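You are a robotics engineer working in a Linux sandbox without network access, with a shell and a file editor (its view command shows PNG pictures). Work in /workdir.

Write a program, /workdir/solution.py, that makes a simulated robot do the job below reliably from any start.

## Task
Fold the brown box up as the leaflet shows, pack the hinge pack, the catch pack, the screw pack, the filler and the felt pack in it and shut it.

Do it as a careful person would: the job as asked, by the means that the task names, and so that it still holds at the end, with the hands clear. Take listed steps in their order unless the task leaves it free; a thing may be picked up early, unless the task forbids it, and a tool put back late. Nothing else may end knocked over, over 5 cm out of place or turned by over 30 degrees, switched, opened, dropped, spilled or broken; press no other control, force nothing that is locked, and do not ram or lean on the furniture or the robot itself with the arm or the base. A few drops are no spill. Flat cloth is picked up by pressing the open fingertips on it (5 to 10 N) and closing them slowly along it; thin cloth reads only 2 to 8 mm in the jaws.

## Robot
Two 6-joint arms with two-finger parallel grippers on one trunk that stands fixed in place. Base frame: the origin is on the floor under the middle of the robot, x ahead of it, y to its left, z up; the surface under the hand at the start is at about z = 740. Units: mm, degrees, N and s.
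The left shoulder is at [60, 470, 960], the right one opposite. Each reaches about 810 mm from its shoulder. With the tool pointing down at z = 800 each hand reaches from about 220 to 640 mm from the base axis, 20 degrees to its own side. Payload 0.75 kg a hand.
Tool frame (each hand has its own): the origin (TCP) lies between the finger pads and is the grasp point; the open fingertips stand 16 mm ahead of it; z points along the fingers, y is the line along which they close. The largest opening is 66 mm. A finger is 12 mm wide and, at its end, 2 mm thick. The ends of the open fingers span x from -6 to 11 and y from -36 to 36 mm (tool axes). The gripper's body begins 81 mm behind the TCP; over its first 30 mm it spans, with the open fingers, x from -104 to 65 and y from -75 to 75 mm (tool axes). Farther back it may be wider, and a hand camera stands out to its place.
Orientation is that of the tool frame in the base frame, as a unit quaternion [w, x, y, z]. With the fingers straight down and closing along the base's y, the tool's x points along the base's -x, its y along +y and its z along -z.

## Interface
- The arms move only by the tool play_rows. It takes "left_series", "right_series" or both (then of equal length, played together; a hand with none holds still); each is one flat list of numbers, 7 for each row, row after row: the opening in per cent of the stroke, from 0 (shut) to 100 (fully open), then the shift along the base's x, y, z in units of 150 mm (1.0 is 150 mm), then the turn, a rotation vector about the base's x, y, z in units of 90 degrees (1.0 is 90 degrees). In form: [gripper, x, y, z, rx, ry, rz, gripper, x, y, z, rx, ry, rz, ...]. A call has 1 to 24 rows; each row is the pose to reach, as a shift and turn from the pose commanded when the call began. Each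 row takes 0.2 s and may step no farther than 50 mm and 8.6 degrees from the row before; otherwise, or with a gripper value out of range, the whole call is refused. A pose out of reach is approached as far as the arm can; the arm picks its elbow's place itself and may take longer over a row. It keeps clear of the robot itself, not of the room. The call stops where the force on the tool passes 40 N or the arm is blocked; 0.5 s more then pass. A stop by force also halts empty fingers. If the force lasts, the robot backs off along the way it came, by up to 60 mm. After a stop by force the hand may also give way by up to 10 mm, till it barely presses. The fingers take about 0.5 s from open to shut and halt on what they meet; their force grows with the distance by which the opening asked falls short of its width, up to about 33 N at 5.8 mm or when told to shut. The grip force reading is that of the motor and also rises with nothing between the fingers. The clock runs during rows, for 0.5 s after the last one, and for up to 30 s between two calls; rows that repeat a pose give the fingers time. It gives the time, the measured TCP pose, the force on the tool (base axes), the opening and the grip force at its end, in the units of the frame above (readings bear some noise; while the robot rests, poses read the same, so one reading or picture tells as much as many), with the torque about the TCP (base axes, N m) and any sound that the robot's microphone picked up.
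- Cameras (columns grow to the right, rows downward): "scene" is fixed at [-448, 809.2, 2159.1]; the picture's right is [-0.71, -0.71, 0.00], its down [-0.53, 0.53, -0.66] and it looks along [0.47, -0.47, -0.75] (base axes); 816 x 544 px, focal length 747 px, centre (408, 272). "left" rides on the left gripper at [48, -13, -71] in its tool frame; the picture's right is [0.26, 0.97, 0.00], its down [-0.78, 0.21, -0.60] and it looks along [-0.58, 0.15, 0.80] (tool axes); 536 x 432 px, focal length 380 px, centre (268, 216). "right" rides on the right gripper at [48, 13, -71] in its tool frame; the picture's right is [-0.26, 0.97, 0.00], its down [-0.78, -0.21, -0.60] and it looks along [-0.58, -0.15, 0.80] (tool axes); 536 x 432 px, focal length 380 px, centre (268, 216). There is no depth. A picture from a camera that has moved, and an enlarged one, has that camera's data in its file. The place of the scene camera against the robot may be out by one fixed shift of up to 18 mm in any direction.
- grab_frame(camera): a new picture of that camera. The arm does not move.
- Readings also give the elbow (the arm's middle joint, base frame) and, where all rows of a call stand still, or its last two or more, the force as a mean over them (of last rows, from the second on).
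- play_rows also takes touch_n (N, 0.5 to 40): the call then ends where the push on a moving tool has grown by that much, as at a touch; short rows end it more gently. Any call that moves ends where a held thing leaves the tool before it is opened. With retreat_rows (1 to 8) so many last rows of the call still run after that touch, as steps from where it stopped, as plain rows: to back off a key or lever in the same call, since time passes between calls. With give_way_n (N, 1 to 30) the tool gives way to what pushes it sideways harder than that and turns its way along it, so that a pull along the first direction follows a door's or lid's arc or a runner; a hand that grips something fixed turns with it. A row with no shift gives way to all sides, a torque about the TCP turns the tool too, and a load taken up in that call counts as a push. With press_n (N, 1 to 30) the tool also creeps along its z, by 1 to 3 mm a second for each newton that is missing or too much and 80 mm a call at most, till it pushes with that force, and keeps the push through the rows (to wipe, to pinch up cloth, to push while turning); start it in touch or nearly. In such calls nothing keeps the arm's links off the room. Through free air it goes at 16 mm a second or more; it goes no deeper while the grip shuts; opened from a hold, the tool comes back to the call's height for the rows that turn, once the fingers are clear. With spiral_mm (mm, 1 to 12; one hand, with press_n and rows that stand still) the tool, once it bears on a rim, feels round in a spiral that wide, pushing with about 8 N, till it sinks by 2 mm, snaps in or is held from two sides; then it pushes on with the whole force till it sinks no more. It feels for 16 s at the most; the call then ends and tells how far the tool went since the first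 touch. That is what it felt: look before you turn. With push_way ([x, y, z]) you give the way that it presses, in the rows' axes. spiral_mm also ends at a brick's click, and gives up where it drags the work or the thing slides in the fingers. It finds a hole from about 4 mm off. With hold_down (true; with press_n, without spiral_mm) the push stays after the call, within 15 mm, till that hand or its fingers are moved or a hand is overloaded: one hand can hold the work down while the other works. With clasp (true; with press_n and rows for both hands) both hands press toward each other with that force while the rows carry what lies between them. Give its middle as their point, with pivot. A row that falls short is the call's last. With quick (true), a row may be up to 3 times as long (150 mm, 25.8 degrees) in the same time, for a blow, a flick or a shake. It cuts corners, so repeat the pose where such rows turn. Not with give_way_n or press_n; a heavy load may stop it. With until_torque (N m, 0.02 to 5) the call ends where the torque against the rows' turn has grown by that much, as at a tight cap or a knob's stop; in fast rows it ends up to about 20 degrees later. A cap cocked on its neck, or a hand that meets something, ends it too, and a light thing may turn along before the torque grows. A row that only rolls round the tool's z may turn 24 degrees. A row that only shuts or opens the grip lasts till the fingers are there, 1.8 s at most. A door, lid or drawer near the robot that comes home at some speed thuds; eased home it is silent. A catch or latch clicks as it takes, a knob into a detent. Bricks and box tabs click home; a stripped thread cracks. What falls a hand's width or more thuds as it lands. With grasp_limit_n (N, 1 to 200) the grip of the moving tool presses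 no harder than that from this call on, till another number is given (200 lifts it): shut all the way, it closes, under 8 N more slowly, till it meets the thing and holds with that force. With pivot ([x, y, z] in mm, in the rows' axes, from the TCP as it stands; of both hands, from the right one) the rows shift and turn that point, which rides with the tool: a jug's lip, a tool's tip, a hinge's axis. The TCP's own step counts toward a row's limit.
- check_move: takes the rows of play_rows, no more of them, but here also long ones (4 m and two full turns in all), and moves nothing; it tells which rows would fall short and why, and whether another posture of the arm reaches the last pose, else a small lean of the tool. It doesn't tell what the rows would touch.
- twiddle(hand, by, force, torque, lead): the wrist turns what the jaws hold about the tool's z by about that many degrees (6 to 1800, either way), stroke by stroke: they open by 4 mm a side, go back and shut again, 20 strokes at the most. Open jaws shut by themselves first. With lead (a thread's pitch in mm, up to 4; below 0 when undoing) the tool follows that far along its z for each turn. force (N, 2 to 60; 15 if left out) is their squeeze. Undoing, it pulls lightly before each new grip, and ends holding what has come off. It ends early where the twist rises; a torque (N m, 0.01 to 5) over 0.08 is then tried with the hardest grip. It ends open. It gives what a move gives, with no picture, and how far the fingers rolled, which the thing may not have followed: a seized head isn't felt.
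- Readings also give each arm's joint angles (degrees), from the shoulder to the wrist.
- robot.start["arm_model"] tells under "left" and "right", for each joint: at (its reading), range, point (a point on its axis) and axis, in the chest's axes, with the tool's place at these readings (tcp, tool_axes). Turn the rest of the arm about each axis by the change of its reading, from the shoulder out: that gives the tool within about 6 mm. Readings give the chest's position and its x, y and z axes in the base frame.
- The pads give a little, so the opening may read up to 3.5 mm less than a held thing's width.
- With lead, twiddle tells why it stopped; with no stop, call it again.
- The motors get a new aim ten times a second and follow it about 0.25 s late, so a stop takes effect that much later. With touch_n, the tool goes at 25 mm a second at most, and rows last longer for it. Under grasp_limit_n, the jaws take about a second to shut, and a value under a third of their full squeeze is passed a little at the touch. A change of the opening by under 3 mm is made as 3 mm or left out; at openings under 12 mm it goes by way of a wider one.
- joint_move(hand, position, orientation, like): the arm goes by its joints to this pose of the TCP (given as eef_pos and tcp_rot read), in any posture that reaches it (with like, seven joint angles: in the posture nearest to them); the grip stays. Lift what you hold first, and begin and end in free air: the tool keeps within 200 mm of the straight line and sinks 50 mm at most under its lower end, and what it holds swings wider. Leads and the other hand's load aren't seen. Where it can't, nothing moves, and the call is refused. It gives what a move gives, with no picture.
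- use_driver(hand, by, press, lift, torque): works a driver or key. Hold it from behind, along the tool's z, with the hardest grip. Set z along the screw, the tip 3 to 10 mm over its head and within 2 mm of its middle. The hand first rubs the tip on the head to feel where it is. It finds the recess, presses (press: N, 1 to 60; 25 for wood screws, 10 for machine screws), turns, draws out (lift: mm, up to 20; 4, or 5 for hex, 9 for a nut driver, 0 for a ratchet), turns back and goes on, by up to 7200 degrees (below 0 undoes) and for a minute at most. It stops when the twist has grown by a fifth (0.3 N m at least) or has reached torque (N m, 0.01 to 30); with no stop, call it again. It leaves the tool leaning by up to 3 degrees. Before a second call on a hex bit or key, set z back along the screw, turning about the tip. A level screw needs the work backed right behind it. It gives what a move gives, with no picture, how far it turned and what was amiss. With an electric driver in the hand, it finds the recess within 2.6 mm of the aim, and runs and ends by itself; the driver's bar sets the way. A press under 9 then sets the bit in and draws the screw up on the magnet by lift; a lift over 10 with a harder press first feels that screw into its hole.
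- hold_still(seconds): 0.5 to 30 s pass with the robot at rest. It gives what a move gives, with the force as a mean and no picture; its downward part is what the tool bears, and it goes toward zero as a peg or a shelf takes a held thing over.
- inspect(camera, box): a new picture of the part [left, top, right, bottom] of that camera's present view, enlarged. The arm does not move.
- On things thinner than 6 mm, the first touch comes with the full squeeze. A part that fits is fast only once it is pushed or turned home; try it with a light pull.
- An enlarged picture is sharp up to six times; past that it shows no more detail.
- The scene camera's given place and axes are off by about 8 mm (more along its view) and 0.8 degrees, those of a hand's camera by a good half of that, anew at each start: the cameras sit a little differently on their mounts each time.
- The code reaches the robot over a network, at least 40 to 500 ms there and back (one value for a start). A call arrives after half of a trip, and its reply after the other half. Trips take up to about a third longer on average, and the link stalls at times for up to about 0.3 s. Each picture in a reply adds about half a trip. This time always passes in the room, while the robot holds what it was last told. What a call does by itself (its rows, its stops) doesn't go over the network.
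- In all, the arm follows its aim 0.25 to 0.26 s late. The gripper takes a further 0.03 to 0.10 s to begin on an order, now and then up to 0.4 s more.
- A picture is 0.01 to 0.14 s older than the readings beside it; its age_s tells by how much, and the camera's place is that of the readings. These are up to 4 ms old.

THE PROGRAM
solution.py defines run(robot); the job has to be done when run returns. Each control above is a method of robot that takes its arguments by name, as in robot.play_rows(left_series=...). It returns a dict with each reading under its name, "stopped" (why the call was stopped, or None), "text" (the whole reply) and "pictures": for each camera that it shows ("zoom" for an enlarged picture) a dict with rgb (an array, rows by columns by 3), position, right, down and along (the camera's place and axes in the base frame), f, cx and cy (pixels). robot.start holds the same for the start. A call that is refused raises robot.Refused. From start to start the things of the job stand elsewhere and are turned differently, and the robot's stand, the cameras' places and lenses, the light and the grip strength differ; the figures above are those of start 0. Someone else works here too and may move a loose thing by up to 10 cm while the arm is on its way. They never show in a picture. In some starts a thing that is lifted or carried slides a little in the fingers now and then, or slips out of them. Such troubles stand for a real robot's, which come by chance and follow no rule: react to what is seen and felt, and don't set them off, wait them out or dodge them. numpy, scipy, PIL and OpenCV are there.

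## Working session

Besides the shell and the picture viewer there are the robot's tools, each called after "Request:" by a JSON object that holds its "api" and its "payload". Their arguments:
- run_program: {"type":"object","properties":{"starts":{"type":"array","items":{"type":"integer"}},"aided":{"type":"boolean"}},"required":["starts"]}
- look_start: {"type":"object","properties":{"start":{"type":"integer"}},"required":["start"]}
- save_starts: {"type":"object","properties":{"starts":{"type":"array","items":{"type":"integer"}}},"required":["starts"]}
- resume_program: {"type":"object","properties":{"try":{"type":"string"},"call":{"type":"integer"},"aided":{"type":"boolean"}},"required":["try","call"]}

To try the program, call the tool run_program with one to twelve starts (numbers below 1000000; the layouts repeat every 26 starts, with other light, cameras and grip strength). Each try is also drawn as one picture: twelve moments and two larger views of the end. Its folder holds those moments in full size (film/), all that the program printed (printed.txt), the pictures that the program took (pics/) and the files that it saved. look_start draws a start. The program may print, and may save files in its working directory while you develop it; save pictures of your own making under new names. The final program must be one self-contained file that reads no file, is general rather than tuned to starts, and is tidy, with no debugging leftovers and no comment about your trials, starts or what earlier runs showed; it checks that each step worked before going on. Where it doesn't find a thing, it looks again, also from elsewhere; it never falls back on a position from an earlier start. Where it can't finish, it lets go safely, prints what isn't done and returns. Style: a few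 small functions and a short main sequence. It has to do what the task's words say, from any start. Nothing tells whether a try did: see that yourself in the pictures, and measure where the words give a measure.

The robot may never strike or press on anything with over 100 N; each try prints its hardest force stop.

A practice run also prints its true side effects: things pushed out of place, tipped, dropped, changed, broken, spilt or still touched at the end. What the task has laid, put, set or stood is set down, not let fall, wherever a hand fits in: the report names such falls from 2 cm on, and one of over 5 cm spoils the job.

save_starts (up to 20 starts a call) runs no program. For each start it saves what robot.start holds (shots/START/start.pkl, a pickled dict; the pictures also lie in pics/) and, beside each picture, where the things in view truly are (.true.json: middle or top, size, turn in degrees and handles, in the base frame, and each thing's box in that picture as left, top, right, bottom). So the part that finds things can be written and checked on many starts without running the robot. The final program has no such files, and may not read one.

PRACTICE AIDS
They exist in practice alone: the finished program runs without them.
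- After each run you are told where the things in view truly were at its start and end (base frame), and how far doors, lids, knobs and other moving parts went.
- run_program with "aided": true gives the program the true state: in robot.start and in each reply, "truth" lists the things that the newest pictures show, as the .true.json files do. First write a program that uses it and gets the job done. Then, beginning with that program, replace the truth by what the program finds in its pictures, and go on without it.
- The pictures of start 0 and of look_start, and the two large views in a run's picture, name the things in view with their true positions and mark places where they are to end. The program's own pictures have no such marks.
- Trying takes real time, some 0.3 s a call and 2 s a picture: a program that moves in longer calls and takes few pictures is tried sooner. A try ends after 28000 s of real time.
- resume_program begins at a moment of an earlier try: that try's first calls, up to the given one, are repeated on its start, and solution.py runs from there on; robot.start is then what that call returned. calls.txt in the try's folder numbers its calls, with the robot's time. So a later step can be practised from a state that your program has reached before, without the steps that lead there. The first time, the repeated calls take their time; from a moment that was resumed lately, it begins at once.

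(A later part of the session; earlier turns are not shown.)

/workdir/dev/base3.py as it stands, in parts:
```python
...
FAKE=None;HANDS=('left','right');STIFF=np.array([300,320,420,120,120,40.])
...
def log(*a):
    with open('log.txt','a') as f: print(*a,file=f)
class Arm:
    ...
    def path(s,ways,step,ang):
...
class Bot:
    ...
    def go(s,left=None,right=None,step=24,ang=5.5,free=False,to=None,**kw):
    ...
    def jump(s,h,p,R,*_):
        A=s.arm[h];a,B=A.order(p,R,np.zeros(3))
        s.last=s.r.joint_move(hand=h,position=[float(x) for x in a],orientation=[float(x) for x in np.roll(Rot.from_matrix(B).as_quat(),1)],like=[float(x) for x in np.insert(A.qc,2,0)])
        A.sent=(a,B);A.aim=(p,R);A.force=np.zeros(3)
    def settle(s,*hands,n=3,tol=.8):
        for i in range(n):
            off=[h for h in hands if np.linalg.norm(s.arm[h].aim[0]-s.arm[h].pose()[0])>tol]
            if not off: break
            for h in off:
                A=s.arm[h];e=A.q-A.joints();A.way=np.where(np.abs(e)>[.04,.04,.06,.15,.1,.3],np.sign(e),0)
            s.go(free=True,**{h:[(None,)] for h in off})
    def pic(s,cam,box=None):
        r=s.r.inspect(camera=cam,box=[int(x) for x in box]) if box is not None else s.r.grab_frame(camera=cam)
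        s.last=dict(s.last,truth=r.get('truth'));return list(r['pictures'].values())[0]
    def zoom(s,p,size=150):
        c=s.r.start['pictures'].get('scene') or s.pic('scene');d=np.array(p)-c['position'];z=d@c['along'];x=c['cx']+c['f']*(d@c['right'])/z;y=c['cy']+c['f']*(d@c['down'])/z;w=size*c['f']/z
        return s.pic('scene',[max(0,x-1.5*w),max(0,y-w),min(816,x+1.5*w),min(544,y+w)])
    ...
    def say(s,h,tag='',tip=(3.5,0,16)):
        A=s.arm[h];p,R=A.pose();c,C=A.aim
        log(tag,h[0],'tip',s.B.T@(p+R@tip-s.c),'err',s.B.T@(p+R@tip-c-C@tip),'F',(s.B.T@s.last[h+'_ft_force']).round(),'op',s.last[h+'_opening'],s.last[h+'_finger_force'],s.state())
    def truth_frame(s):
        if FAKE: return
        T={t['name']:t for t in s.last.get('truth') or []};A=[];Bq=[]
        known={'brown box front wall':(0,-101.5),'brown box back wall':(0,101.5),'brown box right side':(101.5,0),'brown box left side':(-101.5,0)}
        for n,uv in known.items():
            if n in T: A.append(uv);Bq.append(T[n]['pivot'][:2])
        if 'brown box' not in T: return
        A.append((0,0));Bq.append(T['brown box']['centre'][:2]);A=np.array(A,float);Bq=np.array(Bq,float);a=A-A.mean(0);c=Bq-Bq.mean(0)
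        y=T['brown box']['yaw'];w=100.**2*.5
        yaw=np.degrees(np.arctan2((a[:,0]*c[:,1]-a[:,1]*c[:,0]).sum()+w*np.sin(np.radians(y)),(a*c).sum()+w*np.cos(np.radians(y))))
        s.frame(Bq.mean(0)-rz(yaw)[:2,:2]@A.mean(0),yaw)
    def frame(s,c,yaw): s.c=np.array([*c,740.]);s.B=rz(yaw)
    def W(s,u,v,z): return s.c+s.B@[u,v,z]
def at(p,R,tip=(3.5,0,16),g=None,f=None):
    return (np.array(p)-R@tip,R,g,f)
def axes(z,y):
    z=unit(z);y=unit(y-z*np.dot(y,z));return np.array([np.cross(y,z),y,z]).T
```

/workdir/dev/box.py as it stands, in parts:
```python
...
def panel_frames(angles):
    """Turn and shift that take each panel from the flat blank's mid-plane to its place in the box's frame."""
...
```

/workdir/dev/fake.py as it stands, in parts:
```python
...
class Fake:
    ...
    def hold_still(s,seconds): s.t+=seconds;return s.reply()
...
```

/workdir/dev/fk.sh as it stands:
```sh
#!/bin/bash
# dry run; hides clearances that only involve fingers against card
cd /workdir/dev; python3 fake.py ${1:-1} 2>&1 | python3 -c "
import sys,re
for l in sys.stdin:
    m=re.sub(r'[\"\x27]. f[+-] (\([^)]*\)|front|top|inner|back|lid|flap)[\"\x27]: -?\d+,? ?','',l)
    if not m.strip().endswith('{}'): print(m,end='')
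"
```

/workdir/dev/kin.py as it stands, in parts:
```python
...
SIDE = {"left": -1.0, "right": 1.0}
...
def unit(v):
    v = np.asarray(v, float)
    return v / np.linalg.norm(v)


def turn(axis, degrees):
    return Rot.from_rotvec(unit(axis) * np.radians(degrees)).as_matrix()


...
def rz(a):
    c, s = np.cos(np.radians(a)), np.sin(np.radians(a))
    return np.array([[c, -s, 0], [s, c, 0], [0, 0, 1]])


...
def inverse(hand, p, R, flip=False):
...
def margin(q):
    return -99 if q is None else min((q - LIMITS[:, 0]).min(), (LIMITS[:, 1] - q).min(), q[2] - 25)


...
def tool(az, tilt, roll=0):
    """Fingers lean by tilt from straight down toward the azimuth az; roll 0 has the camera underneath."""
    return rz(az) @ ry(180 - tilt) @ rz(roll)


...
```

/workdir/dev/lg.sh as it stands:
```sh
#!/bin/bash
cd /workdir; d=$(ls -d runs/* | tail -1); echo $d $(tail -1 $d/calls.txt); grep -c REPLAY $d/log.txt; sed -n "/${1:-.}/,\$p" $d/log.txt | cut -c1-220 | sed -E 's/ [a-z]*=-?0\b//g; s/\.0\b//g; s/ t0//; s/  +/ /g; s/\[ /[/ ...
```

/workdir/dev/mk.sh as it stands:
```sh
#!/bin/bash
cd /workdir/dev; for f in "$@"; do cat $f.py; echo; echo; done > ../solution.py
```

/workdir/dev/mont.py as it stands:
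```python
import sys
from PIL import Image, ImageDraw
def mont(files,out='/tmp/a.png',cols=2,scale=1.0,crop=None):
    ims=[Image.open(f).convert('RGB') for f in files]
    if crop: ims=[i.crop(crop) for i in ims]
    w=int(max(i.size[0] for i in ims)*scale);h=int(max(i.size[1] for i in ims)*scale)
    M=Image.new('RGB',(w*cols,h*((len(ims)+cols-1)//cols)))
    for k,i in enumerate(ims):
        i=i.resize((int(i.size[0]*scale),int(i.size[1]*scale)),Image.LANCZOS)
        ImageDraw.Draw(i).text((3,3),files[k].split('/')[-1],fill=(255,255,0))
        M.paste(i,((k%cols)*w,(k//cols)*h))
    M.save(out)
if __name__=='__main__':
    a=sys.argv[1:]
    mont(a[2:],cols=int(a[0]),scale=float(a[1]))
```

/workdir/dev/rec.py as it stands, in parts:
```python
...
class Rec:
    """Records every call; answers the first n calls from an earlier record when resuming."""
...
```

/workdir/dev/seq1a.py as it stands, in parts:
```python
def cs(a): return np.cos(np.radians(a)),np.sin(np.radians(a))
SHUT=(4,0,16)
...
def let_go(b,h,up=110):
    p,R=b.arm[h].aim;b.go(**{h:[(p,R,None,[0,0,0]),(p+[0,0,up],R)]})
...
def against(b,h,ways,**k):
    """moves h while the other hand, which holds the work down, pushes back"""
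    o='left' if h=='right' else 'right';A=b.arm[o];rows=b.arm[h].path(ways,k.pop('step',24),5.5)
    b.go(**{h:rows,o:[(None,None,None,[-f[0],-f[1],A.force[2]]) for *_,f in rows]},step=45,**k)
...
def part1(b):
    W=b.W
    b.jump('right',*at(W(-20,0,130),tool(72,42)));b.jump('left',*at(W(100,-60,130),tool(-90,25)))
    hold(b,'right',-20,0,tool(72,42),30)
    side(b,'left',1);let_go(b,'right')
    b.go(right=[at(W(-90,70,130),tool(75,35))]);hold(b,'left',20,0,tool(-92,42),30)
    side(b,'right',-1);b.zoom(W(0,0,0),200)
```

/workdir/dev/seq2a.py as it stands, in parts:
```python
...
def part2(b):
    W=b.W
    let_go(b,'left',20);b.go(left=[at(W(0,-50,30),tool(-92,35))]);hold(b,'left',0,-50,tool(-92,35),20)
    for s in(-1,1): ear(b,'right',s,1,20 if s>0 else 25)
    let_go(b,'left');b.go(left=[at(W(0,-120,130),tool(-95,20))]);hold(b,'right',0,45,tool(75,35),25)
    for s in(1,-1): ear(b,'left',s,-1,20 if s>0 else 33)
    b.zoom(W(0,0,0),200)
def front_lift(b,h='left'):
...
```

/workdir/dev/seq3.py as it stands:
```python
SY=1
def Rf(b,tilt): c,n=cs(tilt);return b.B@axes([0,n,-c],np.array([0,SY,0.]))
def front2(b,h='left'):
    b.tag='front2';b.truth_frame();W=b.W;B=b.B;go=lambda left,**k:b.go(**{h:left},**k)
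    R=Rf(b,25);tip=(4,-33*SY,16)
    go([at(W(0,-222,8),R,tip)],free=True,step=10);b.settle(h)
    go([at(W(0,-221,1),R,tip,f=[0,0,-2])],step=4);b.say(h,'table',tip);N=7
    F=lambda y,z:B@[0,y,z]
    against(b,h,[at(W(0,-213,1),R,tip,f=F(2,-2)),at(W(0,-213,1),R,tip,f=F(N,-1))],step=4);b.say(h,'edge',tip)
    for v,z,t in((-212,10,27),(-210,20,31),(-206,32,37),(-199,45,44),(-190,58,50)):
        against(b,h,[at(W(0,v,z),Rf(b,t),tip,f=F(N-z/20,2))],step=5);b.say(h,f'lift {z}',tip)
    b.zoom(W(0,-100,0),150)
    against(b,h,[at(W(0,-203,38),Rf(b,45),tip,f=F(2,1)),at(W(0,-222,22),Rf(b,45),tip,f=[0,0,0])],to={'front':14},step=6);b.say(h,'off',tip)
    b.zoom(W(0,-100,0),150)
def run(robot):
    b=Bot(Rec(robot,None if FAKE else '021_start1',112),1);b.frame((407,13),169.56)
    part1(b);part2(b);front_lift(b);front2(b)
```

```bash
cd /workdir/dev; python3 - <<'E'
s=open('seq3.py').read()
open('seq3a.py','w').write(s[:s.index('def run')])
E
cat > seq4.py <<'E'
def on(b,panel,uv,angles,out=0):
    R,t=panel_frames(angles)[panel];return b.W(*(R@[*uv,-1.5-out]+t))
def front3(b,h='left'):
    b.tag='front3';b.truth_frame();W=b.W;B=b.B;go=lambda left,**k:b.go(**{h:left},**k)
    R=Rf(b,50);F=lambda y,z:B@[0,y,z]
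    go([at(W(0,-226,22),R,SHUT,g=0),at(W(0,-226,8),R,SHUT),at(W(0,-212,7),R,SHUT)],free=True,step=8);b.say(h,'under',SHUT)
    for A in((12,24,36),(48,60,72),(82,90)):
        against(b,h,[at(on(b,'inner',(0,-197),{'front':a},1),R,SHUT,f=F(2.5*cs(a)[1],2.5*cs(a)[0])) for a in A],step=12,to={'front':A[-1]});b.say(h,f'front {A[-1]}',SHUT)
    for A in([(15,45,10),(30,40,25)],[(45,32,45),(60,25,62)],[(75,20,60),(90,15,0)],[(105,8,0),(120,0,0)],[(135,-4,0),(150,-5,0)],[(165,-5,0),(180,-4,0)]):
        ways=[]
        for psi,tilt,gap in A:
            ang={'front':90,'top':psi/2,'inner':psi/2};p=on(b,'inner',(0,-197),ang,0);vp=((p-b.c)@B)[1];c,n=cs(psi)
            gap=gap or (vp+103)/cs(tilt)[0]
            ways.append(at(p,Rf(b,tilt),(4,gap/2+(1 if psi<90 else 0),16),g=gap/.66,f=F(max(7*c,4),-7*n)))
        against(b,h,ways,step=8,to=ang);b.say(h,f'roll {psi}',SHUT)
        if psi in(60,120,180): b.zoom(W(0,-100,20),120)
    go([(None,None,0)]*3);b.say(h,'shut',SHUT)
    go([(None,None,40,[0,0,0])]*2);b.say(h,'open',SHUT)
    let_go(b,h,70);b.say(h,'up',SHUT);b.zoom(W(0,-100,20),120)
def run(robot):
    b=Bot(Rec(robot,None if FAKE else '022_start1',126),1);b.frame((407,13),169.56)
    part1(b);part2(b);front_lift(b);front2(b);front3(b)
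E
./mk.sh kin box base3 rec seq1a seq2a seq3a seq4; ./fk.sh 1
```

```text
26 side-1 {'r joints': 8}
57 ear11 {'r rail platform': 7}
58 ear11 {'r rail platform': 8, }
104 front3 {'l rail table': 6}
111 front3 {'l joints': 3, 'hands': 7}
112 front3 {'hands': 7}
JOINTS 112 left [  44.5   44.2   73.6 -174.7  -63.6   34.2] [  45.7   46.2   71.     1.7   66.3 -143.1]
fake ok 249.80000000000004 117
```

Request:
{"api": "resume_program", "payload": {"try": "022_start1", "call": 126, "aided": true}}

```text
start 1: the program crashed; ended at 268 s after 11 calls; force stops 0; side effects: fit box is still touched; fit box inner is still touched; picture: runs/023_start1/film.png
truly, at the start (base frame, mm): brown box middle [407.0, 13.0, 741.0], turned 170.0 degrees; hinge pack middle [354.0, 287.0, 750.0], turned 129.0 degrees; brown box inside top [407.0, 12.0, 743.0], turned 170.0 degrees; catch pack middle [364.0, -473.0, 750.0], turned -135.0 degrees; screw pack middle [477.0, 304.0, 750.0], turned -156.0 degrees; filler middle [455.0, -459.0, 750.0], turned 169.0 degrees; felt pack middle [325.0, -393.0, 749.0], turned 177.0 degrees; brown box lid middle [361.0, -234.0, 741.0], turned to 0.0 degrees (shut 90.0, open 0.0); brown box right side middle [281.0, 37.0, 741.0], turned to 0.0 degrees (shut 90.0, open 0.0); brown box right lid wing middle [245.0, -216.0, 741.0], turned to 0.0 degrees (shut 90.0, open 0.0); brown box right front ear middle [304.0, 162.0, 741.0], turned to -0.0 degrees (shut 90.0, open 0.0); brown box back wall middle [384.0, -113.0, 741.0], turned to -0.0 degrees (shut 90.0, open 0.0); brown box lid flap middle [340.0, -350.0, 741.0], turned to 0.0 degrees (shut 90.0, open 0.0); brown box left lid wing middle [477.0, -259.0, 741.0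], turned to 0.0 degrees (shut 90.0, open 0.0); brown box right back ear middle [258.0, -89.0, 741.0], turned to 0.0 degrees (shut 90.0, open 0.0); brown box front wall middle [430.0, 139.0, 741.0], turned to -0.0 degrees (shut 90.0, open 0.0)
truly, at the end (base frame, mm): brown box middle [419.0, 15.0, 741.0], turned 173.0 degrees; hinge pack middle [354.0, 287.0, 750.0], turned 129.0 degrees; brown box inside top [419.0, 13.0, 743.0], turned 173.0 degrees; catch pack middle [364.0, -473.0, 750.0], turned -135.0 degrees; screw pack middle [477.0, 301.0, 750.0], turned -156.0 degrees; filler middle [455.0, -459.0, 750.0], turned 169.0 degrees; felt pack middle [325.0, -393.0, 749.0], turned 177.0 degrees; brown box wall top middle [430.0, 103.0, 795.0], turned to 53.7 degrees (shut 90.0, open 0.0); brown box inner wall middle [427.0, 75.0, 803.0], turned to 13.2 degrees (shut 90.0, open 0.0); brown box front wall middle [431.0, 111.0, 768.0], turned to 100.1 degrees (shut 90.0, open 0.0); brown box back wall middle [403.0, -112.0, 741.0], turned to 0.1 degrees (shut 90.0, open 0.0); brown box right front ear middle [339.0, 102.0, 773.0], turned to 136.1 degrees (shut 90.0, open 0.0); brown box right back ear middle [326.0, -75.0, 776.0], turned to 84.9 degrees (shut 90.0, open 0.0); brown box right side middle [310.0, 28.0, 767.0], turned to 72.4 degrees (shut 90.0, open 0.0); brown box left side middle [527.0, 1.0, 767.0], turned to 73.4 degrees (shut 90.0, open 0.0); brown box lid middle [388.0, -235.0, 742.0], turned to -0.1 degrees (shut 90.0, open 0.0)
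truly, parts that move: brown box lid turns from 90 (shut) to 0 (open) degrees: 0 at the start, -0.1 to 0 on the way, -0.1 at the end; brown box right side turns from 90 (shut) to 0 (open) degrees: 0 at the start, 0 to 76.9 on the way, 72.4 at the end; brown box right lid wing turns from 90 (shut) to 0 (open) degrees: 0 at the start, 0 to 0 on the way, 0 at the end; brown box right front ear turns from 90 (shut) to 0 (open) degrees: -0 at the start, -0 to 138.5 on the way, 136.1 at the end; brown box back wall turns from 90 (shut) to 0 (open) degrees: -0 at the start, -0 to 0.1 on the way, 0.1 at the end; brown box lid flap turns from 90 (shut) to 0 (open) degrees: 0 at the start, 0 to 0 on the way, 0 at the end; brown box left lid wing turns from 90 (shut) to 0 (open) degrees: 0 at the start, 0 to 0 on the way, 0 at the end; brown box right back ear turns from 90 (shut) to 0 (open) degrees: 0 at the start, 0 to 84.9 on the way, 84.9 at the end
Traceback (most recent call last):
  File "solution.py", line 379, in run
    part1(b);part2(b);front_lift(b);front2(b);front3(b)
                                              ~~~~~~^^^
  File "solution.py", line 372, in front3
    against(b,h,ways,step=8,to=ang);b.say(h,f'roll {psi}',SHUT)
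    ~~~~~~~^^^^^^^^^^^^^^^^^^^^^^^^
  File "solution.py", line 269, in against
    b.go(**{h:rows,o:[(None,None,None,[-f[0],-f[1],A.force[2]]) for *_,f in rows]},step=45,**k)
    ~~~~^^^^^^^^^^^^^^^^^^^^^^^^^^^^^^^^^^^^^^^^^^^^^^^^^^^^^^^^^^^^^^^^^^^^^^^^^^^^^^^^^^^^^^^
  File "solution.py", line 185, in go
    if r['stopped'] or any('out of reach' in l for l in odd): raise RuntimeError('stopped')
                                                              ^^^^^^^^^^^^^^^^^^^^^^^^^^^^^
RuntimeError: stopped
```

```bash
cd /workdir; dev/lg.sh "^under"; ls runs/023_start1/pics/*.png | tail -4
```

```text
runs/023_start1 137 268.1 s play_rows
0
under l tip [-0.1 -213.4 7.8] err [-0.1 -1.4 0.8] F [1. -0. 4.] op 0 23.7 [418, 16, 741] 173 iw=1.9 rbe=84.9 fw=8.4 rs=76.9 ls=71.9 rfe=85.9 lfe=82.3
front 36 l tip [-2.1 -183. 60.1] err [-2.1 -2.7 4.5] F [-5. -2. -2.] op 0 24.3 [419, 15, 741] 173 iw=8.4 wt=9.5 fw=29.9 rbe=84.9 rs=76.9 ls=71.9 rfe=85.9 lfe=82.2
front 72 l tip [-1.7 -136.5 94.3] err [-1.7 -3.1 2.7] F [0. -4. -1.] op 0 25.6 [419, 15, 741] 173 iw=5.2 wt=6.5 fw=64.7 rbe=84.9 rfe=85.9 rs=76.9 lfe=82.2 ls=71.9
front 90 l tip [0.9 -105.8 95.3] err [0.9 -1.8 -1.7] F [4. -3. 1.] op 0 24.5 [419, 15, 741] 173 iw=4.1 wt=5 fw=84.7 rbe=84.9 rfe=88.1 lfe=87.6 rs=76.7 ls=71.1
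roll 30 l tip [1.6 -94.2 81.5] err [1.6 -0.6 -2.5] F [4. -3. 3.] op 24.8 0 [419, 15, 741] 173 iw=8.2 wt=10.3 fw=95.4 rbe=84.9 rfe=117.3 lfe=106.4 rs=76.1 ls=71.1
roll 60 l tip [1.9 -94.6 67.1] err [1.9 2.4 1.1] F [2. -2. 6.] op 62.4 1.2 [419, 15, 741] 173 wt=29 iw=13 fw=99.3 rbe=84.9 rfe=137.8 lfe=123.4 rs=74.6 ls=68.8
roll 90 l tip [1.5 -84.9 60.4] err [1.5 -2.8 5.2] F [12. -13. 18.] op 42.4 0.1 [419, 15, 741] 173 wt=49.7 iw=13.1 fw=100.1 rfe=138.5 rbe=84.9 lfe=130.4 rs=73.4 ls=72.2
roll 120 l tip [1.9 -83.1 64.5] err [1.9 0.4 23.1] F [4. -12. 23.] op 38.2 0.1 [419, 15, 741] 173 wt=52.1 iw=13.2 fw=100.2 rfe=135.9 rbe=84.9 lfe=133.1 rs=71.9 ls=73
ODD 268.1 None ['left hand out of reach, approached as far as the arm can: row 1 (row 1: joint 4 at its end (1 is at the shoulder); short by 4 mm and 3 degrees)']
  File "solution.py", line 372, in front3
    against(b,h,ways,step=8,to=ang);b.say(h,f'roll {psi}',SHUT)
    ~~~~~~~^^^^^^^^^^^^^^^^^^^^^^^^
  File "solution.py", line 269, in against
    b.go(**{h:rows,o:[(None,None,None,[-f[0],-f[1],A.force[2]]) for *_,f in rows]},step=45,**k)
runs/023_start1/pics/161_zoom.png
runs/023_start1/pics/169_zoom.png
runs/023_start1/pics/172_zoom.png
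```

```bash
cd /workdir; python3 dev/mont.py 2 1 runs/023_start1/pics/161_zoom.png runs/023_start1/pics/169_zoom.png runs/023_start1/pics/172_zoom.png; grep -l -E "[fb]e=-[0-9]" runs/*/log.txt; grep -h -E "[fb]e=-[0-9]" runs/01*/log.txt | cut -c1-200 | head -20
```

```text
runs/017_start1/log.txt
runs/020_start1/log.txt
pushed 150 r tip [-70.8  82.2  31.5] err [-6.7  2.2  6.7] F [-4.  1.  9.] op 65.9 0.0 [403.0, 10.0, 741.0] 165.0 t0 lbe=-3 bw=0 fw=0 ls=137 lfe=-3 rs=66
back r tip [-140.5   79.1   30.3] err [-1.2 -0.9  2.3] F [4. 4. 1.] op 65.9 0.1 [403.0, 10.0, 741.0] 165.0 t0 lbe=-1 fw=0 ls=70 rs=66 lfe=-1
pushed 165 r tip [-70.9  80.1  27.8] err [-11.5   0.1  13.5] F [-5.  3. 15.] op 65.9 0.0 [403.0, 10.0, 741.0] 164.0 t0 lbe=-10 bw=0 fw=0 ls=141 lfe=-10 rs=66
back r tip [-141.1   80.3   30.4] err [-1.8  0.3  2.4] F [4. 4. 1.] op 65.9 0.0 [403.0, 10.0, 741.0] 164.0 t0 lbe=-2 fw=0 ls=76 rs=66 bw=0 lfe=-2
pushed 178 r tip [-72.8  78.4  24.1] err [-15.3  -1.6  19.6] F [-5.  2. 17.] op 65.9 0.1 [403.0, 10.0, 741.0] 164.0 t0 lbe=-18 bw=0 fw=0 ls=143 lfe=-18 rs=66
back r tip [-139.9   79.4   30.8] err [-0.6 -0.6  2.8] F [3. 3. 1.] op 65.9 0.0 [403.0, 10.0, 741.0] 164.0 t0 lbe=-6 fw=0 ls=80 rs=66 bw=0 lfe=-6
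pushed 178 r tip [-71.5  78.6  23.5] err [-13.9  -1.4  19. ] F [-3.  6. 18.] op 65.9 0.1 [403.0, 10.0, 741.0] 164.0 t0 lbe=-22 bw=0 fw=0 ls=145 lfe=-22 rs=66
held r tip [-68.4  78.2  18.8] err [-10.9  -1.8  14.3] F [-3.  2. 16.] op 65.9 0.0 [403.0, 10.0, 741.0] 164.0 t0 lbe=-51 bw=0 fw=0 ls=154 lfe=-55 rs=66
back r tip [-140.6   79.1   31.3] err [-1.2 -0.9  3.3] F [3. 3. 1.] op 65.9 0.0 [403.0, 10.0, 741.0] 164.0 t0 lbe=-27 fw=0 ls=91 rs=66 bw=0 lfe=-29
```

View /tmp/a.png

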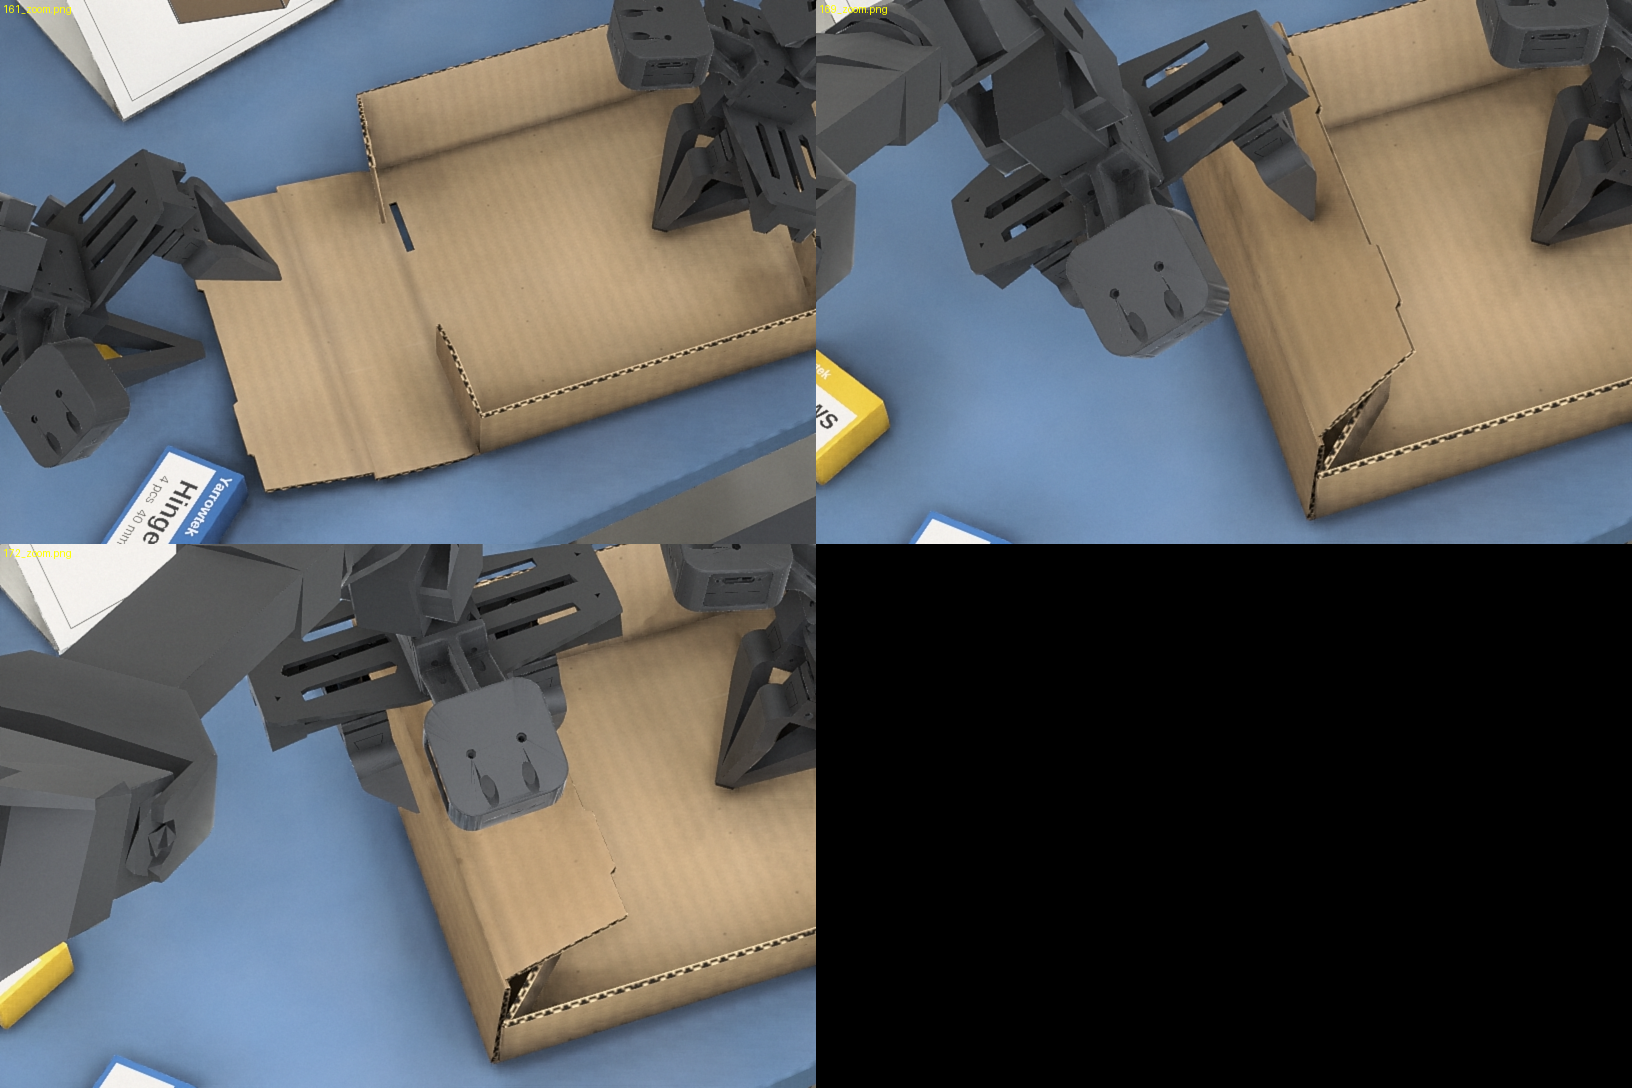

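```bash
cd /workdir
cd dev; cat > seq5.py <<'E'
def cs(a): return np.cos(np.radians(a)),np.sin(np.radians(a))
SHUT=(4,0,16)
def lowtip(R,y=0):
    return (10 if R[2,0]<-.08 else -2 if R[2,0]>.08 else 4,y,16)
def hold(b,h,u,v,R,force=25):
    t=lowtip(R);W=b.W
    b.go(**{h:[at(W(u,v,110),R,t,g=0),at(W(u,v,14),R,t)]},free=True);b.settle(h,n=1,tol=2)
    b.go(**{h:[at(W(u,v,3),R,t),at(W(u,v,3),R,t,f=[0,0,-force])]},step=8);b.say(h,'hold',t)
def let_go(b,h,up=110):
    p,R=b.arm[h].aim;b.go(**{h:[(p,R,None,[0,0,0]),(p+[0,0,up],R)]})
def other(h): return 'left' if h=='right' else 'right'
def against(b,h,ways,**k):
    """moves h while the other hand, which holds the work down, pushes back"""
    o=other(h);A=b.arm[o];rows=b.arm[h].path(ways,k.pop('step',24),5.5)
    b.go(**{h:rows,o:[(None,None,None,[-f[0],-f[1],A.force[2]]) for *_,f in rows]},step=45,**k)
def wait(b,t):
    while t>0: b.last=b.r.hold_still(seconds=min(t,30));t-=30
def on(b,panel,uv,angles,out=0):
    R,t=panel_frames(angles)[panel];return b.W(*(R@[*uv,-1.5-out]+t))
def side(b,h,s):
    b.tag=f'side{s}';b.truth_frame();W=b.W;B=b.B;t=SIDE[h];lean=28 if s>0 else 38
    c,n=cs(lean);R=B@turn([0,s,0],6)@axes([0,-t*n,-c],np.array([t,0,0]));tip=(10,33*s*t,16);go=lambda left,**k:b.go(**{h:left},**k)
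    P=lambda r,a,dz=0,out=0: b.W(s*(101.5+r*cs(a)[0]+out*cs(a)[1]),V,1.5+r*cs(a)[1]-out*cs(a)[0]+dz)
    def force(a,N,F): c,n=cs(a);return B@[s*(-N*c-F*n),0,-N*n+F*c]
    V=25*t
    go([at(W(s*163,V,90),R,tip,g=100),at(W(s*163,V,10),R,tip)],free=True);b.settle(h);b.say(h,'over',tip)
    for N,arc in((15,(4,8,12,15,18,21)),(10,(4,8,12,16,22,28,35,42,50))):
        go([at(W(s*162,V,.5),R,tip,f=[0,0,-2])],step=4)
        against(b,h,[at(W(s*155,V,.5),R,tip,f=force(0,2,-2)),at(W(s*155,V,.5),R,tip,f=force(0,N,-1))],step=4);b.say(h,'edge',tip)
        against(b,h,[at(P(53.5,a,0,1.2),R,tip,f=force(a,N-a/10,min(5,a/2))) for a in arc],to={('side',s):arc[-1]});b.say(h,f'lift',tip);a=arc[-1]
        against(b,h,[at(P(53.5,a*.7,0,1.2),R,tip,f=force(a*.7,5,1)),at(P(64,a*.55),R,tip,f=[0,0,0])],to={('side',s):a*.4},step=6);b.say(h,'off',tip)
        if N==15: go([at(W(s*163,V,8),R,tip)],step=10)
    b.truth_frame();V=70*t
    go([at(W(s*165,V,25),R,tip),at(W(s*163,V,6),R,tip)],step=12)
    way=[at(P(53.5,a,-d,1.5),R,tip,f=force(a,N,F)) for a,d,N,F in [(20,13,0,0),(22,13,4,2),(32,13,4,4),(45,13,3,4),(60,12,1,4)]]
    against(b,h,way,step=6,to={('side',s):60});b.say(h,'half',tip)
    against(b,h,[at(P(45,a,0,1.5),R,tip,f=force(a,0,F)) for a,F in ((75,4),(90,4),(105,4),(120,5),(132,6),(142,10),(151,15))],step=8,to={('side',s):151});b.say(h,f'pushed',tip)
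    for i in range(3): wait(b,4);b.say(h,f'held',tip)
    against(b,h,[at(P(47,a,0,4),R,tip,f=[0,0,0]) for a in [*range(140,65,-15),70]],step=10,to={('side',s):90});b.say(h,'back',tip)
    go([at(P(50,70,55,4),R,tip)],step=15)
def wall_point(b,s,sa,z,i,v): C,S=cs(sa);return b.W(s*(101.5+z*C-i*S),v,1.5+z*S+i*C)
def ear(b,h,s,t,lean,hlean,sa=85,top=146):
    b.tag=f'ear{s}{t}';b.truth_frame();W=b.W;B=b.B;go=lambda left,**k:b.go(**{h:left},**k);o=other(h)
    c,n=cs(hlean);H=B@turn([0,s,0],90-sa)@axes([0,t*n,-c],np.array([-t,0,0]))
    c,n=cs(lean);R=B@axes([0,-t*n,-c],np.array([t,0,0]));e=('ear',s,t)
    def sweep(a,r,z=36):
        c,n=cs(a);return at(wall_point(b,s,sa,z,r*n-1.5*c-9*np.clip(c*4,-1,1),t*(98.2+r*c+1.5*n+6*np.clip(n*4,-1,1))),R,SHUT,g=0)
    b.go(**{o:[at(wall_point(b,s,sa,90,0,-t*30),H,SHUT,g=50)],h:[sweep(-45,56,85)]},free=True)
    b.go(**{o:[at(wall_point(b,s,sa,34,0,-t*5),H,SHUT)],h:[sweep(-45,56)]},free=True,step=15);b.settle(o,h,n=2,tol=1.5)
    b.go(**{o:[(None,None,0)]*3+[(None,None,0,[0,0,-8])]});b.say(o,'pinched',SHUT)
    go([sweep(*x) for x in((-30,54),(-10,50),(15,46),(30,43),(45,42))],step=8,to={e:45});b.say(h,'45',SHUT)
    go([sweep(a,42) for a in(60,75,90)],step=8,to={e:90});b.say(h,'90',SHUT)
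    go([sweep(a,42) for a in(105,120,135,top)],step=8,to={e:top});b.say(h,'top',SHUT)
    wait(b,8);b.say(h,'held',SHUT)
    go([sweep(a,42) for a in(130,110,90,72)],step=10,to={e:85});b.say(h,'back',SHUT)
    b.go(**{o:[(None,None,0,[0,0,0]),(None,None,50),(None,None,50)]})
    b.go(**{k:[(b.arm[k].aim[0]+[0,0,60],)] for k in HANDS},step=15);b.say(h,'left',SHUT)
def part1(b):
    W=b.W
    b.jump('right',*at(W(-20,0,130),tool(72,42)));b.jump('left',*at(W(100,-60,130),tool(-90,25)))
    hold(b,'right',-20,0,tool(72,42),30)
    side(b,'left',1);let_go(b,'right')
    b.go(right=[at(W(-90,70,130),tool(75,35))]);hold(b,'left',20,0,tool(-92,42),30)
    side(b,'right',-1);let_go(b,'left',90);b.zoom(W(0,0,0),200)
def part2(b):
    ear(b,'right',-1,1,25,40);ear(b,'right',1,1,20,30);ear(b,'left',1,-1,20,30);ear(b,'left',-1,-1,35,38)
    b.zoom(b.W(0,0,0),200)
E
cat > seq6.py <<'E'
def run(robot):
    b=Bot(Rec(robot),1);b.frame((407,13),169.56)
    part1(b);part2(b)
E
./mk.sh kin box base3 rec seq5 seq6; ./fk.sh 1
```

```text
29 side1 {"l rail ('side', 1)": 6}
30 side-1 {"l rail ('side', 1)": 6}
31 side-1 {"l rail ('side', 1)": 6, 'r joints': 8}
32 side-1 {"l rail ('side', 1)": 6, }
33 side-1 {"l rail ('side', 1)": 6, }
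34 side-1 {"l rail ('side', 1)": 6, }
35 side-1 {"l rail ('side', 1)": 6}
36 side-1 {"l rail ('side', 1)": 6, 'r joints': 8}
37 side-1 {"l rail ('side', 1)": 6, }
38 side-1 {"l rail ('side', 1)": 6, }
39 side-1 {"l rail ('side', 1)": 6, }
40 side-1 {"l rail ('side', 1)": 6}
41 side-1 {"l rail ('side', 1)": 6, }
42 side-1 {"l rail ('side', 1)": 6, }
46 side-1 {"l rail ('side', 1)": 6, }
47 side-1 {"l rail ('side', 1)": 6}
48 side-1 {"l rail ('side', 1)": 6}
49 ear-11 {'l joints': 6}
UNREACHABLE ear-11 left [513.2   5.9 790.1] [ 34.8  70.3  31.6  41.   69.1 -76. ]
50 ear-11 {'l joints': 0}
Traceback (most recent call last):
  File "/workdir/dev/fake.py", line 58, in <module>
    import os;os.makedirs('/tmp/fk',exist_ok=True);os.chdir('/tmp/fk');g['run'](f);print('fake ok',f.t,f.n)
                                                                       ~~~~~~~~^^^
  File "solution.py", line 324, in run
    part1(b);part2(b)
             ~~~~~^^^
  File "solution.py", line 318, in part2
    ear(b,'right',-1,1,25,40);ear(b,'right',1,1,20,30);ear(b,'left',1,-1,20,30);ear(b,'left',-1,-1,35,38)
    ~~~^^^^^^^^^^^^^^^^^^^^^^
  File "solution.py", line 301, in ear
    b.go(**{o:[at(wall_point(b,s,sa,34,0,-t*5),H,SHUT)],h:[sweep(-45,56)]},free=True,step=15);b.settle(o,h,n=2,tol=1.5)
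    ~~~~^^^^^^^^^^^^^^^^^^^^^^^^^^^^^^^^^^^^^^^^^^^^^^^^^^^^^^^^^^^^^^^^^^^^^^^^^^^^^^^^^^^^^
  File "solution.py", line 169, in go
    new={h:s.arm[h].order(P[h][i][0],P[h][i][1],P[h][i][3]) for h in P}
           ~~~~~~~~~~~~~~^^^^^^^^^^^^^^^^^^^^^^^^^^^^^^^^^^
  File "solution.py", line 137, in order
    if q is None: raise RuntimeError(f'reach {s.h} {p} {inverse(s.h,p-s.shift,R)}')
                  ^^^^^^^^^^^^^^^^^^^^^^^^^^^^^^^^^^^^^^^^^^^^^^^^^^^^^^^^^^^^^^^^^
RuntimeError: reach left [513.2   5.9 790.1] [ 34.3  71.6  29.6  40.9  69.9 -75.9]
```

```bash
cd /workdir/dev; cat > /tmp/r1.py <<'E'
import sys;sys.path.insert(0,'/workdir/dev')
from kin import *
np.set_printoptions(suppress=True,precision=0,linewidth=200)
def axes(z,y):
    z=unit(z);y=unit(y-z*np.dot(y,z));return np.array([np.cross(y,z),y,z]).T
def cs(a): return np.cos(np.radians(a)),np.sin(np.radians(a))
# left hand, closing along x, tip at (x,y,z)
for x,y,z in((505,15,776),(505,40,776),(490,15,776),(475,15,776),(545,150,776),(470,70,776),(555,35,741),(535,35,741)):
    out=[]
    for lean in(20,25,30,35,40,45,50):
        c,n=cs(lean);R=axes([0,-n,-c],np.array([1.,0,0]));q=inverse('left',np.array([x,y,z])-16*R[:,2],R);out.append(round(margin(q)))
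    print(x,y,z,out)
E
python3 /tmp/r1.py; python3 - <<'E'
import json
for n in range(20):
    T={t['name']:t for t in json.load(open(f'/workdir/shots/{n}/pics/000_scene.true.json'))['things']}
    print(n,[int(x) for x in T['brown box']['centre'][:2]],int(T['brown box']['yaw']),' '.join(f"{k[:3]}({int(T[k]['centre'][0])},{int(T[k]['centre'][1])})" for k in('hinge pack','screw pack','catch pack','filler','felt pack') if k in T),[ (k,t.get('centre')) for k,t in T.items() if not k.startswith(('brown','hinge','screw','catch','filler','felt'))])
E
```

```text
505 15 776 [8, 11, 13, 14, 15, 15, 15]
505 40 776 [13, 15, 16, 17, 18, 17, 17]
490 15 776 [11, 14, 16, 17, 17, 17, 17]
475 15 776 [15, 17, 18, 19, 19, 19, 19]
545 150 776 [19, 20, 20, 21, 20, 19, 18]
470 70 776 [23, 24, 25, 25, 25, 25, 24]
555 35 741 [-99, -5, -1, 2, 3, 3, 3]
535 35 741 [0, 3, 6, 7, 7, 8, 7]
0 [432, -39] 22 hin(407,461) scr(516,342) cat(476,-358) fil(407,-471) fel(344,-310) []
1 [407, 13] 170 hin(354,287) scr(477,304) cat(364,-473) fil(455,-459) fel(325,-393) []
2 [468, 38] 156 hin(289,433) scr(565,418) cat(321,-406) fil(578,-290) fel(665,-335) []
3 [443, 4] -163 hin(336,322) scr(468,445) cat(391,-407) fil(684,-392) fel(316,-300) []
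4 [494, 23] 178 hin(683,285) scr(434,388) cat(459,-490) fil(365,-443) fel(325,-356) []
5 [412, 92] 176 hin(317,453) scr(498,401) cat(334,-372) fil(540,-317) fel(433,-365) []
6 [421, -54] 171 hin(365,342) scr(376,232) cat(410,-580) fil(609,-388) fel(676,-508) []
7 [386, 116] 174 hin(409,421) scr(538,436) cat(625,-321) fil(660,-407) fel(304,-437) []
8 [468, 31] 160 hin(496,341) scr(625,399) cat(675,-322) fil(511,-556) fel(432,-441) []
9 [398, 173] -171 hin(340,488) scr(578,439) cat(657,-233) fil(637,-309) fel(285,-221) []
10 [443, -11] 165 hin(679,360) scr(381,484) cat(614,-418) fil(470,-471) fel(320,-451) []
11 [449, -15] -163 hin(421,401) scr(326,285) cat(377,-456) fil(724,-305) fel(313,-398) []
12 [363, -31] 175 hin(290,309) scr(575,332) cat(458,-492) fil(549,-555) fel(540,-446) []
13 [448, 103] 159 hin(311,301) scr(483,411) cat(409,-501) fil(679,-486) fel(513,-368) []
14 [422, 117] 158 hin(359,513) scr(617,378) cat(286,-439) fil(639,-210) fel(714,-359) [('wide door rail', [383.0, -903.0, 755.0]), ('narrow door rail', [383.0, -978.0, 755.0])]
15 [371, -41] -166 hin(379,341) scr(515,399) cat(308,-512) fil(550,-522) fel(603,-418) []
16 [412, 122] 154 hin(374,448) scr(553,426) cat(313,-476) fil(540,-244) fel(447,-285) []
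17 [394, 137] 157 hin(303,470) scr(487,424) cat(523,-217) fil(494,-407) fel(410,-426) []
18 [457, 59] 161 hin(641,410) scr(359,337) cat(391,-502) fil(579,-371) fel(709,-395) []
19 [424, 56] 161 hin(296,300) scr(528,461) cat(715,-393) fil(605,-447) fel(408,-520) []
```

```bash
cd /workdir/dev; python3 - <<'E'
s=open('seq5.py').read()
s=s.replace("def side(b,h,s):","""def slide(b,c,yaw,spots=((0,-60),(0,230))):
    b.tag='slide';b.truth_frame();c0=b.c[:2].copy();y0=np.degrees(np.arctan2(b.B[1,0],b.B[0,0]));dy=(yaw-y0+180)%360-180
    pt=lambda uv,k,z: np.r_[c0+(c-c0)*k+rz(y0+dy*k)[:2,:2]@uv,740+z]
    R={'left':tool(-65,32),'right':tool(55,25)};T={h:lowtip(R[h]) for h in HANDS};S=dict(zip(HANDS,spots))
    both=lambda f,**k:b.go(**{h:f(h) for h in HANDS},**k)
    both(lambda h:[at(pt(S[h],0,100),R[h],T[h],g=0),at(pt(S[h],0,12),R[h],T[h])],free=True)
    both(lambda h:[at(pt(S[h],0,3),R[h],T[h]),at(pt(S[h],0,3),R[h],T[h],f=[0,0,-10])],step=8)
    for h in HANDS:b.say(h,'press',T[h])
    both(lambda h:[at(pt(S[h],k,3),R[h],T[h],f=4*unit(pt(S[h],1,0)-pt(S[h],0,0))+[0,0,-10]) for k in np.linspace(0,1,12)],step=15)
    b.frame(c,yaw)
    for h in HANDS:b.say(h,'slid',T[h])
    both(lambda h:[(None,None,None,[0,0,0]),at(pt(S[h],1,110),R[h],T[h])]);b.pic('scene');b.truth_frame();log(b.c,b.B[:2,0])
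def side(b,h,s):""")
s=s.replace("lean=28 if s>0 else 38","lean=28 if s>0 else 42").replace("V=25*t\n","V=(25 if s>0 else 50)*t\n").replace("V=70*t","V=80*t")
s=s[:s.index('def part1')]+"""def part1(b):
    W=b.W
    slide(b,np.array([400,-5]),180)
    b.go(right=[at(W(-20,0,130),tool(80,42))],left=[at(W(100,-60,130),tool(-90,25))])
    hold(b,'right',-20,0,tool(80,42),30)
    side(b,'left',1);let_go(b,'right')
    b.go(right=[at(W(-90,90,130),tool(85,35))]);hold(b,'left',5,20,tool(-85,42),30)
    side(b,'right',-1);let_go(b,'left',90);b.zoom(W(0,0,0),200)
def part2(b):
    ear(b,'right',-1,1,25,42);ear(b,'right',1,1,20,30);ear(b,'left',1,-1,20,30);ear(b,'left',-1,-1,30,42)
    b.zoom(b.W(0,0,0),200)
"""
s=s.replace("wall_point(b,s,sa,90,0,-t*30)","wall_point(b,s,sa,90,0,-t*50)").replace("wall_point(b,s,sa,34,0,-t*5)","wall_point(b,s,sa,34,0,-t*20)")
open('seq5.py','w').write(s)
E
sed -i 's/^    def truth_frame(s):/    def truth_frame(s):/' base3.py
./mk.sh kin box base3 rec seq5 seq6; ./fk.sh 1
```

```text
8 side1 {'l rail platform': 6}
9 side1 {'l rail platform': 6}
10 side1 {'l rail platform': 6}
11 side1 {'l rail platform': 6}
12 side1 {'l rail platform': 6}
15 side1 {'l rail platform': 5, }
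16 side1 {'l rail platform': 6}
17 side1 {'l rail platform': 6}
21 side1 {'l rail platform': 6}
33 side-1 {'r joints': 7}
34 side-1 {'r joints': 7}
35 side-1 {'r joints': 7}
36 side-1 {'r joints': 7}
37 side-1 {'r joints': 6}
38 side-1 {'r joints': 7, }
39 side-1 {'r joints': 8, }
40 side-1 {'r joints': 7, }
41 side-1 {'r joints': 7}
42 side-1 {'r joints': 6}
43 side-1 {'r joints': 7, }
44 side-1 {'r joints': 8, }
56 ear-11 {"l cam ('ear', -1, -1)": 6}
57 ear-11 {"l cam ('ear', -1, -1)": 6, }
58 ear-11 {"l cam ('ear', -1, -1)": 6, }
59 ear-11 {"l cam ('ear', -1, -1)": 6, }
60 ear-11 {"l cam ('ear', -1, -1)": 6, }
62 ear-11 {"l cam ('ear', -1, -1)": 6, }
63 ear-11 {"l cam ('ear', -1, -1)": 6, }
66 ear11 {'r rail platform': 8}
70 ear11 {'hands': -9}
72 ear11 {'hands': -7}
76 ear1-1 {'l rail platform': 8}
80 ear1-1 {'hands': -9}
82 ear1-1 {'hands': -7}
fake ok 228.30000000000004 95
```

```bash
cd /workdir/dev; sed -i "s/ear(b,'right',1,1,20,30);ear(b,'left',1,-1,20,30)/ear(b,'right',1,1,28,40);ear(b,'left',1,-1,28,40)/" seq5.py; ./mk.sh kin box base3 rec seq5 seq6; ./fk.sh 1 | grep ear
```

```text
56 ear-11 {"l cam ('ear', -1, -1)": 6}
57 ear-11 {"l cam ('ear', -1, -1)": 6, }
58 ear-11 {"l cam ('ear', -1, -1)": 6, }
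59 ear-11 {"l cam ('ear', -1, -1)": 6, }
60 ear-11 {"l cam ('ear', -1, -1)": 6, }
62 ear-11 {"l cam ('ear', -1, -1)": 6, }
63 ear-11 {"l cam ('ear', -1, -1)": 6, }
66 ear11 {'r rail platform': 1}
68 ear11 {'r rail platform': 3}
76 ear1-1 {'l rail platform': 1}
78 ear1-1 {'l rail platform': 3, }
```

Request:
{"api": "run_program", "payload": {"starts": [1], "aided": true}}

```text
start 1: the program ran to its end; ended at 242 s after 107 calls; force stops 0; side effects: none; picture: runs/024_start1/film.png
truly, at the start (base frame, mm): brown box middle [407.0, 13.0, 741.0], turned 170.0 degrees; hinge pack middle [354.0, 287.0, 750.0], turned 129.0 degrees; brown box inside top [407.0, 12.0, 743.0], turned 170.0 degrees; catch pack middle [364.0, -473.0, 750.0], turned -135.0 degrees; screw pack middle [477.0, 304.0, 750.0], turned -156.0 degrees; filler middle [455.0, -459.0, 750.0], turned 169.0 degrees; felt pack middle [325.0, -393.0, 749.0], turned 177.0 degrees; brown box lid middle [361.0, -234.0, 741.0], turned to 0.0 degrees (shut 90.0, open 0.0); brown box right side middle [281.0, 37.0, 741.0], turned to 0.0 degrees (shut 90.0, open 0.0); brown box right lid wing middle [245.0, -216.0, 741.0], turned to 0.0 degrees (shut 90.0, open 0.0); brown box right front ear middle [304.0, 162.0, 741.0], turned to -0.0 degrees (shut 90.0, open 0.0); brown box back wall middle [384.0, -113.0, 741.0], turned to -0.0 degrees (shut 90.0, open 0.0); brown box lid flap middle [340.0, -350.0, 741.0], turned to 0.0 degrees (shut 90.0, open 0.0); brown box left lid wing middle [477.0, -259.0, 741.0], turned to 0.0 degrees (shut 90.0, open 0.0); brown box right back ear middle [258.0, -89.0, 741.0], turned to 0.0 degrees (shut 90.0, open 0.0); brown box front wall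 middle [430.0, 139.0, 741.0], turned to -0.0 degrees (shut 90.0, open 0.0)
truly, at the end (base frame, mm): brown box middle [416.0, 9.0, 742.0], turned 175.0 degrees; hinge pack middle [354.0, 287.0, 750.0], turned 129.0 degrees; brown box inside top [415.0, 7.0, 743.0], turned 175.0 degrees; catch pack middle [364.0, -473.0, 750.0], turned -135.0 degrees; screw pack middle [477.0, 304.0, 750.0], turned -156.0 degrees; filler middle [455.0, -459.0, 750.0], turned 169.0 degrees; felt pack middle [326.0, -400.0, 749.0], turned 174.0 degrees; brown box left side middle [519.0, 0.0, 768.0], turned to 85.6 degrees (shut 90.0, open 0.0); brown box left front ear middle [499.0, 106.0, 770.0], turned to 77.7 degrees (shut 90.0, open 0.0); brown box left back ear middle [481.0, -101.0, 770.0], turned to 79.8 degrees (shut 90.0, open 0.0); brown box front wall middle [427.0, 136.0, 742.0], turned to 0.0 degrees (shut 90.0, open 0.0); brown box wall top middle [430.0, 166.0, 742.0], turned to 0.0 degrees (shut 90.0, open 0.0); brown box inner wall middle [432.0, 195.0, 742.0], turned to 0.0 degrees (shut 90.0, open 0.0); brown box back wall middle [404.0, -119.0, 742.0], turned to -0.0 degrees (shut 90.0, open 0.0); brown box right front ear middle [299.0, 147.0, 742.0], turned to 0.0 degrees (shut 90.0, open 0.0); brown box left lid wing middle [511.0, -256.0, 742.0], turned to 0.2 degrees (shut 90.0, open 0.0)
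truly, parts that move: brown box lid turns from 90 (shut) to 0 (open) degrees: 0 at the start, -0.1 to 0 on the way, -0 at the end; brown box right side turns from 90 (shut) to 0 (open) degrees: 0 at the start, 0 to 0.5 on the way, 0.4 at the end; brown box right lid wing turns from 90 (shut) to 0 (open) degrees: 0 at the start, 0 to 0.1 on the way, 0.1 at the end; brown box right front ear turns from 90 (shut) to 0 (open) degrees: -0 at the start, -0 to -0 on the way, 0 at the end; brown box back wall turns from 90 (shut) to 0 (open) degrees: -0 at the start, -0 to 0.4 on the way, -0 at the end; brown box lid flap turns from 90 (shut) to 0 (open) degrees: 0 at the start, 0 to 0.2 on the way, 0.2 at the end; brown box left lid wing turns from 90 (shut) to 0 (open) degrees: 0 at the start, 0 to 0.2 on the way, 0.2 at the end; brown box right back ear turns from 90 (shut) to 0 (open) degrees: 0 at the start, 0 to 0.4 on the way, 0.4 at the end
```

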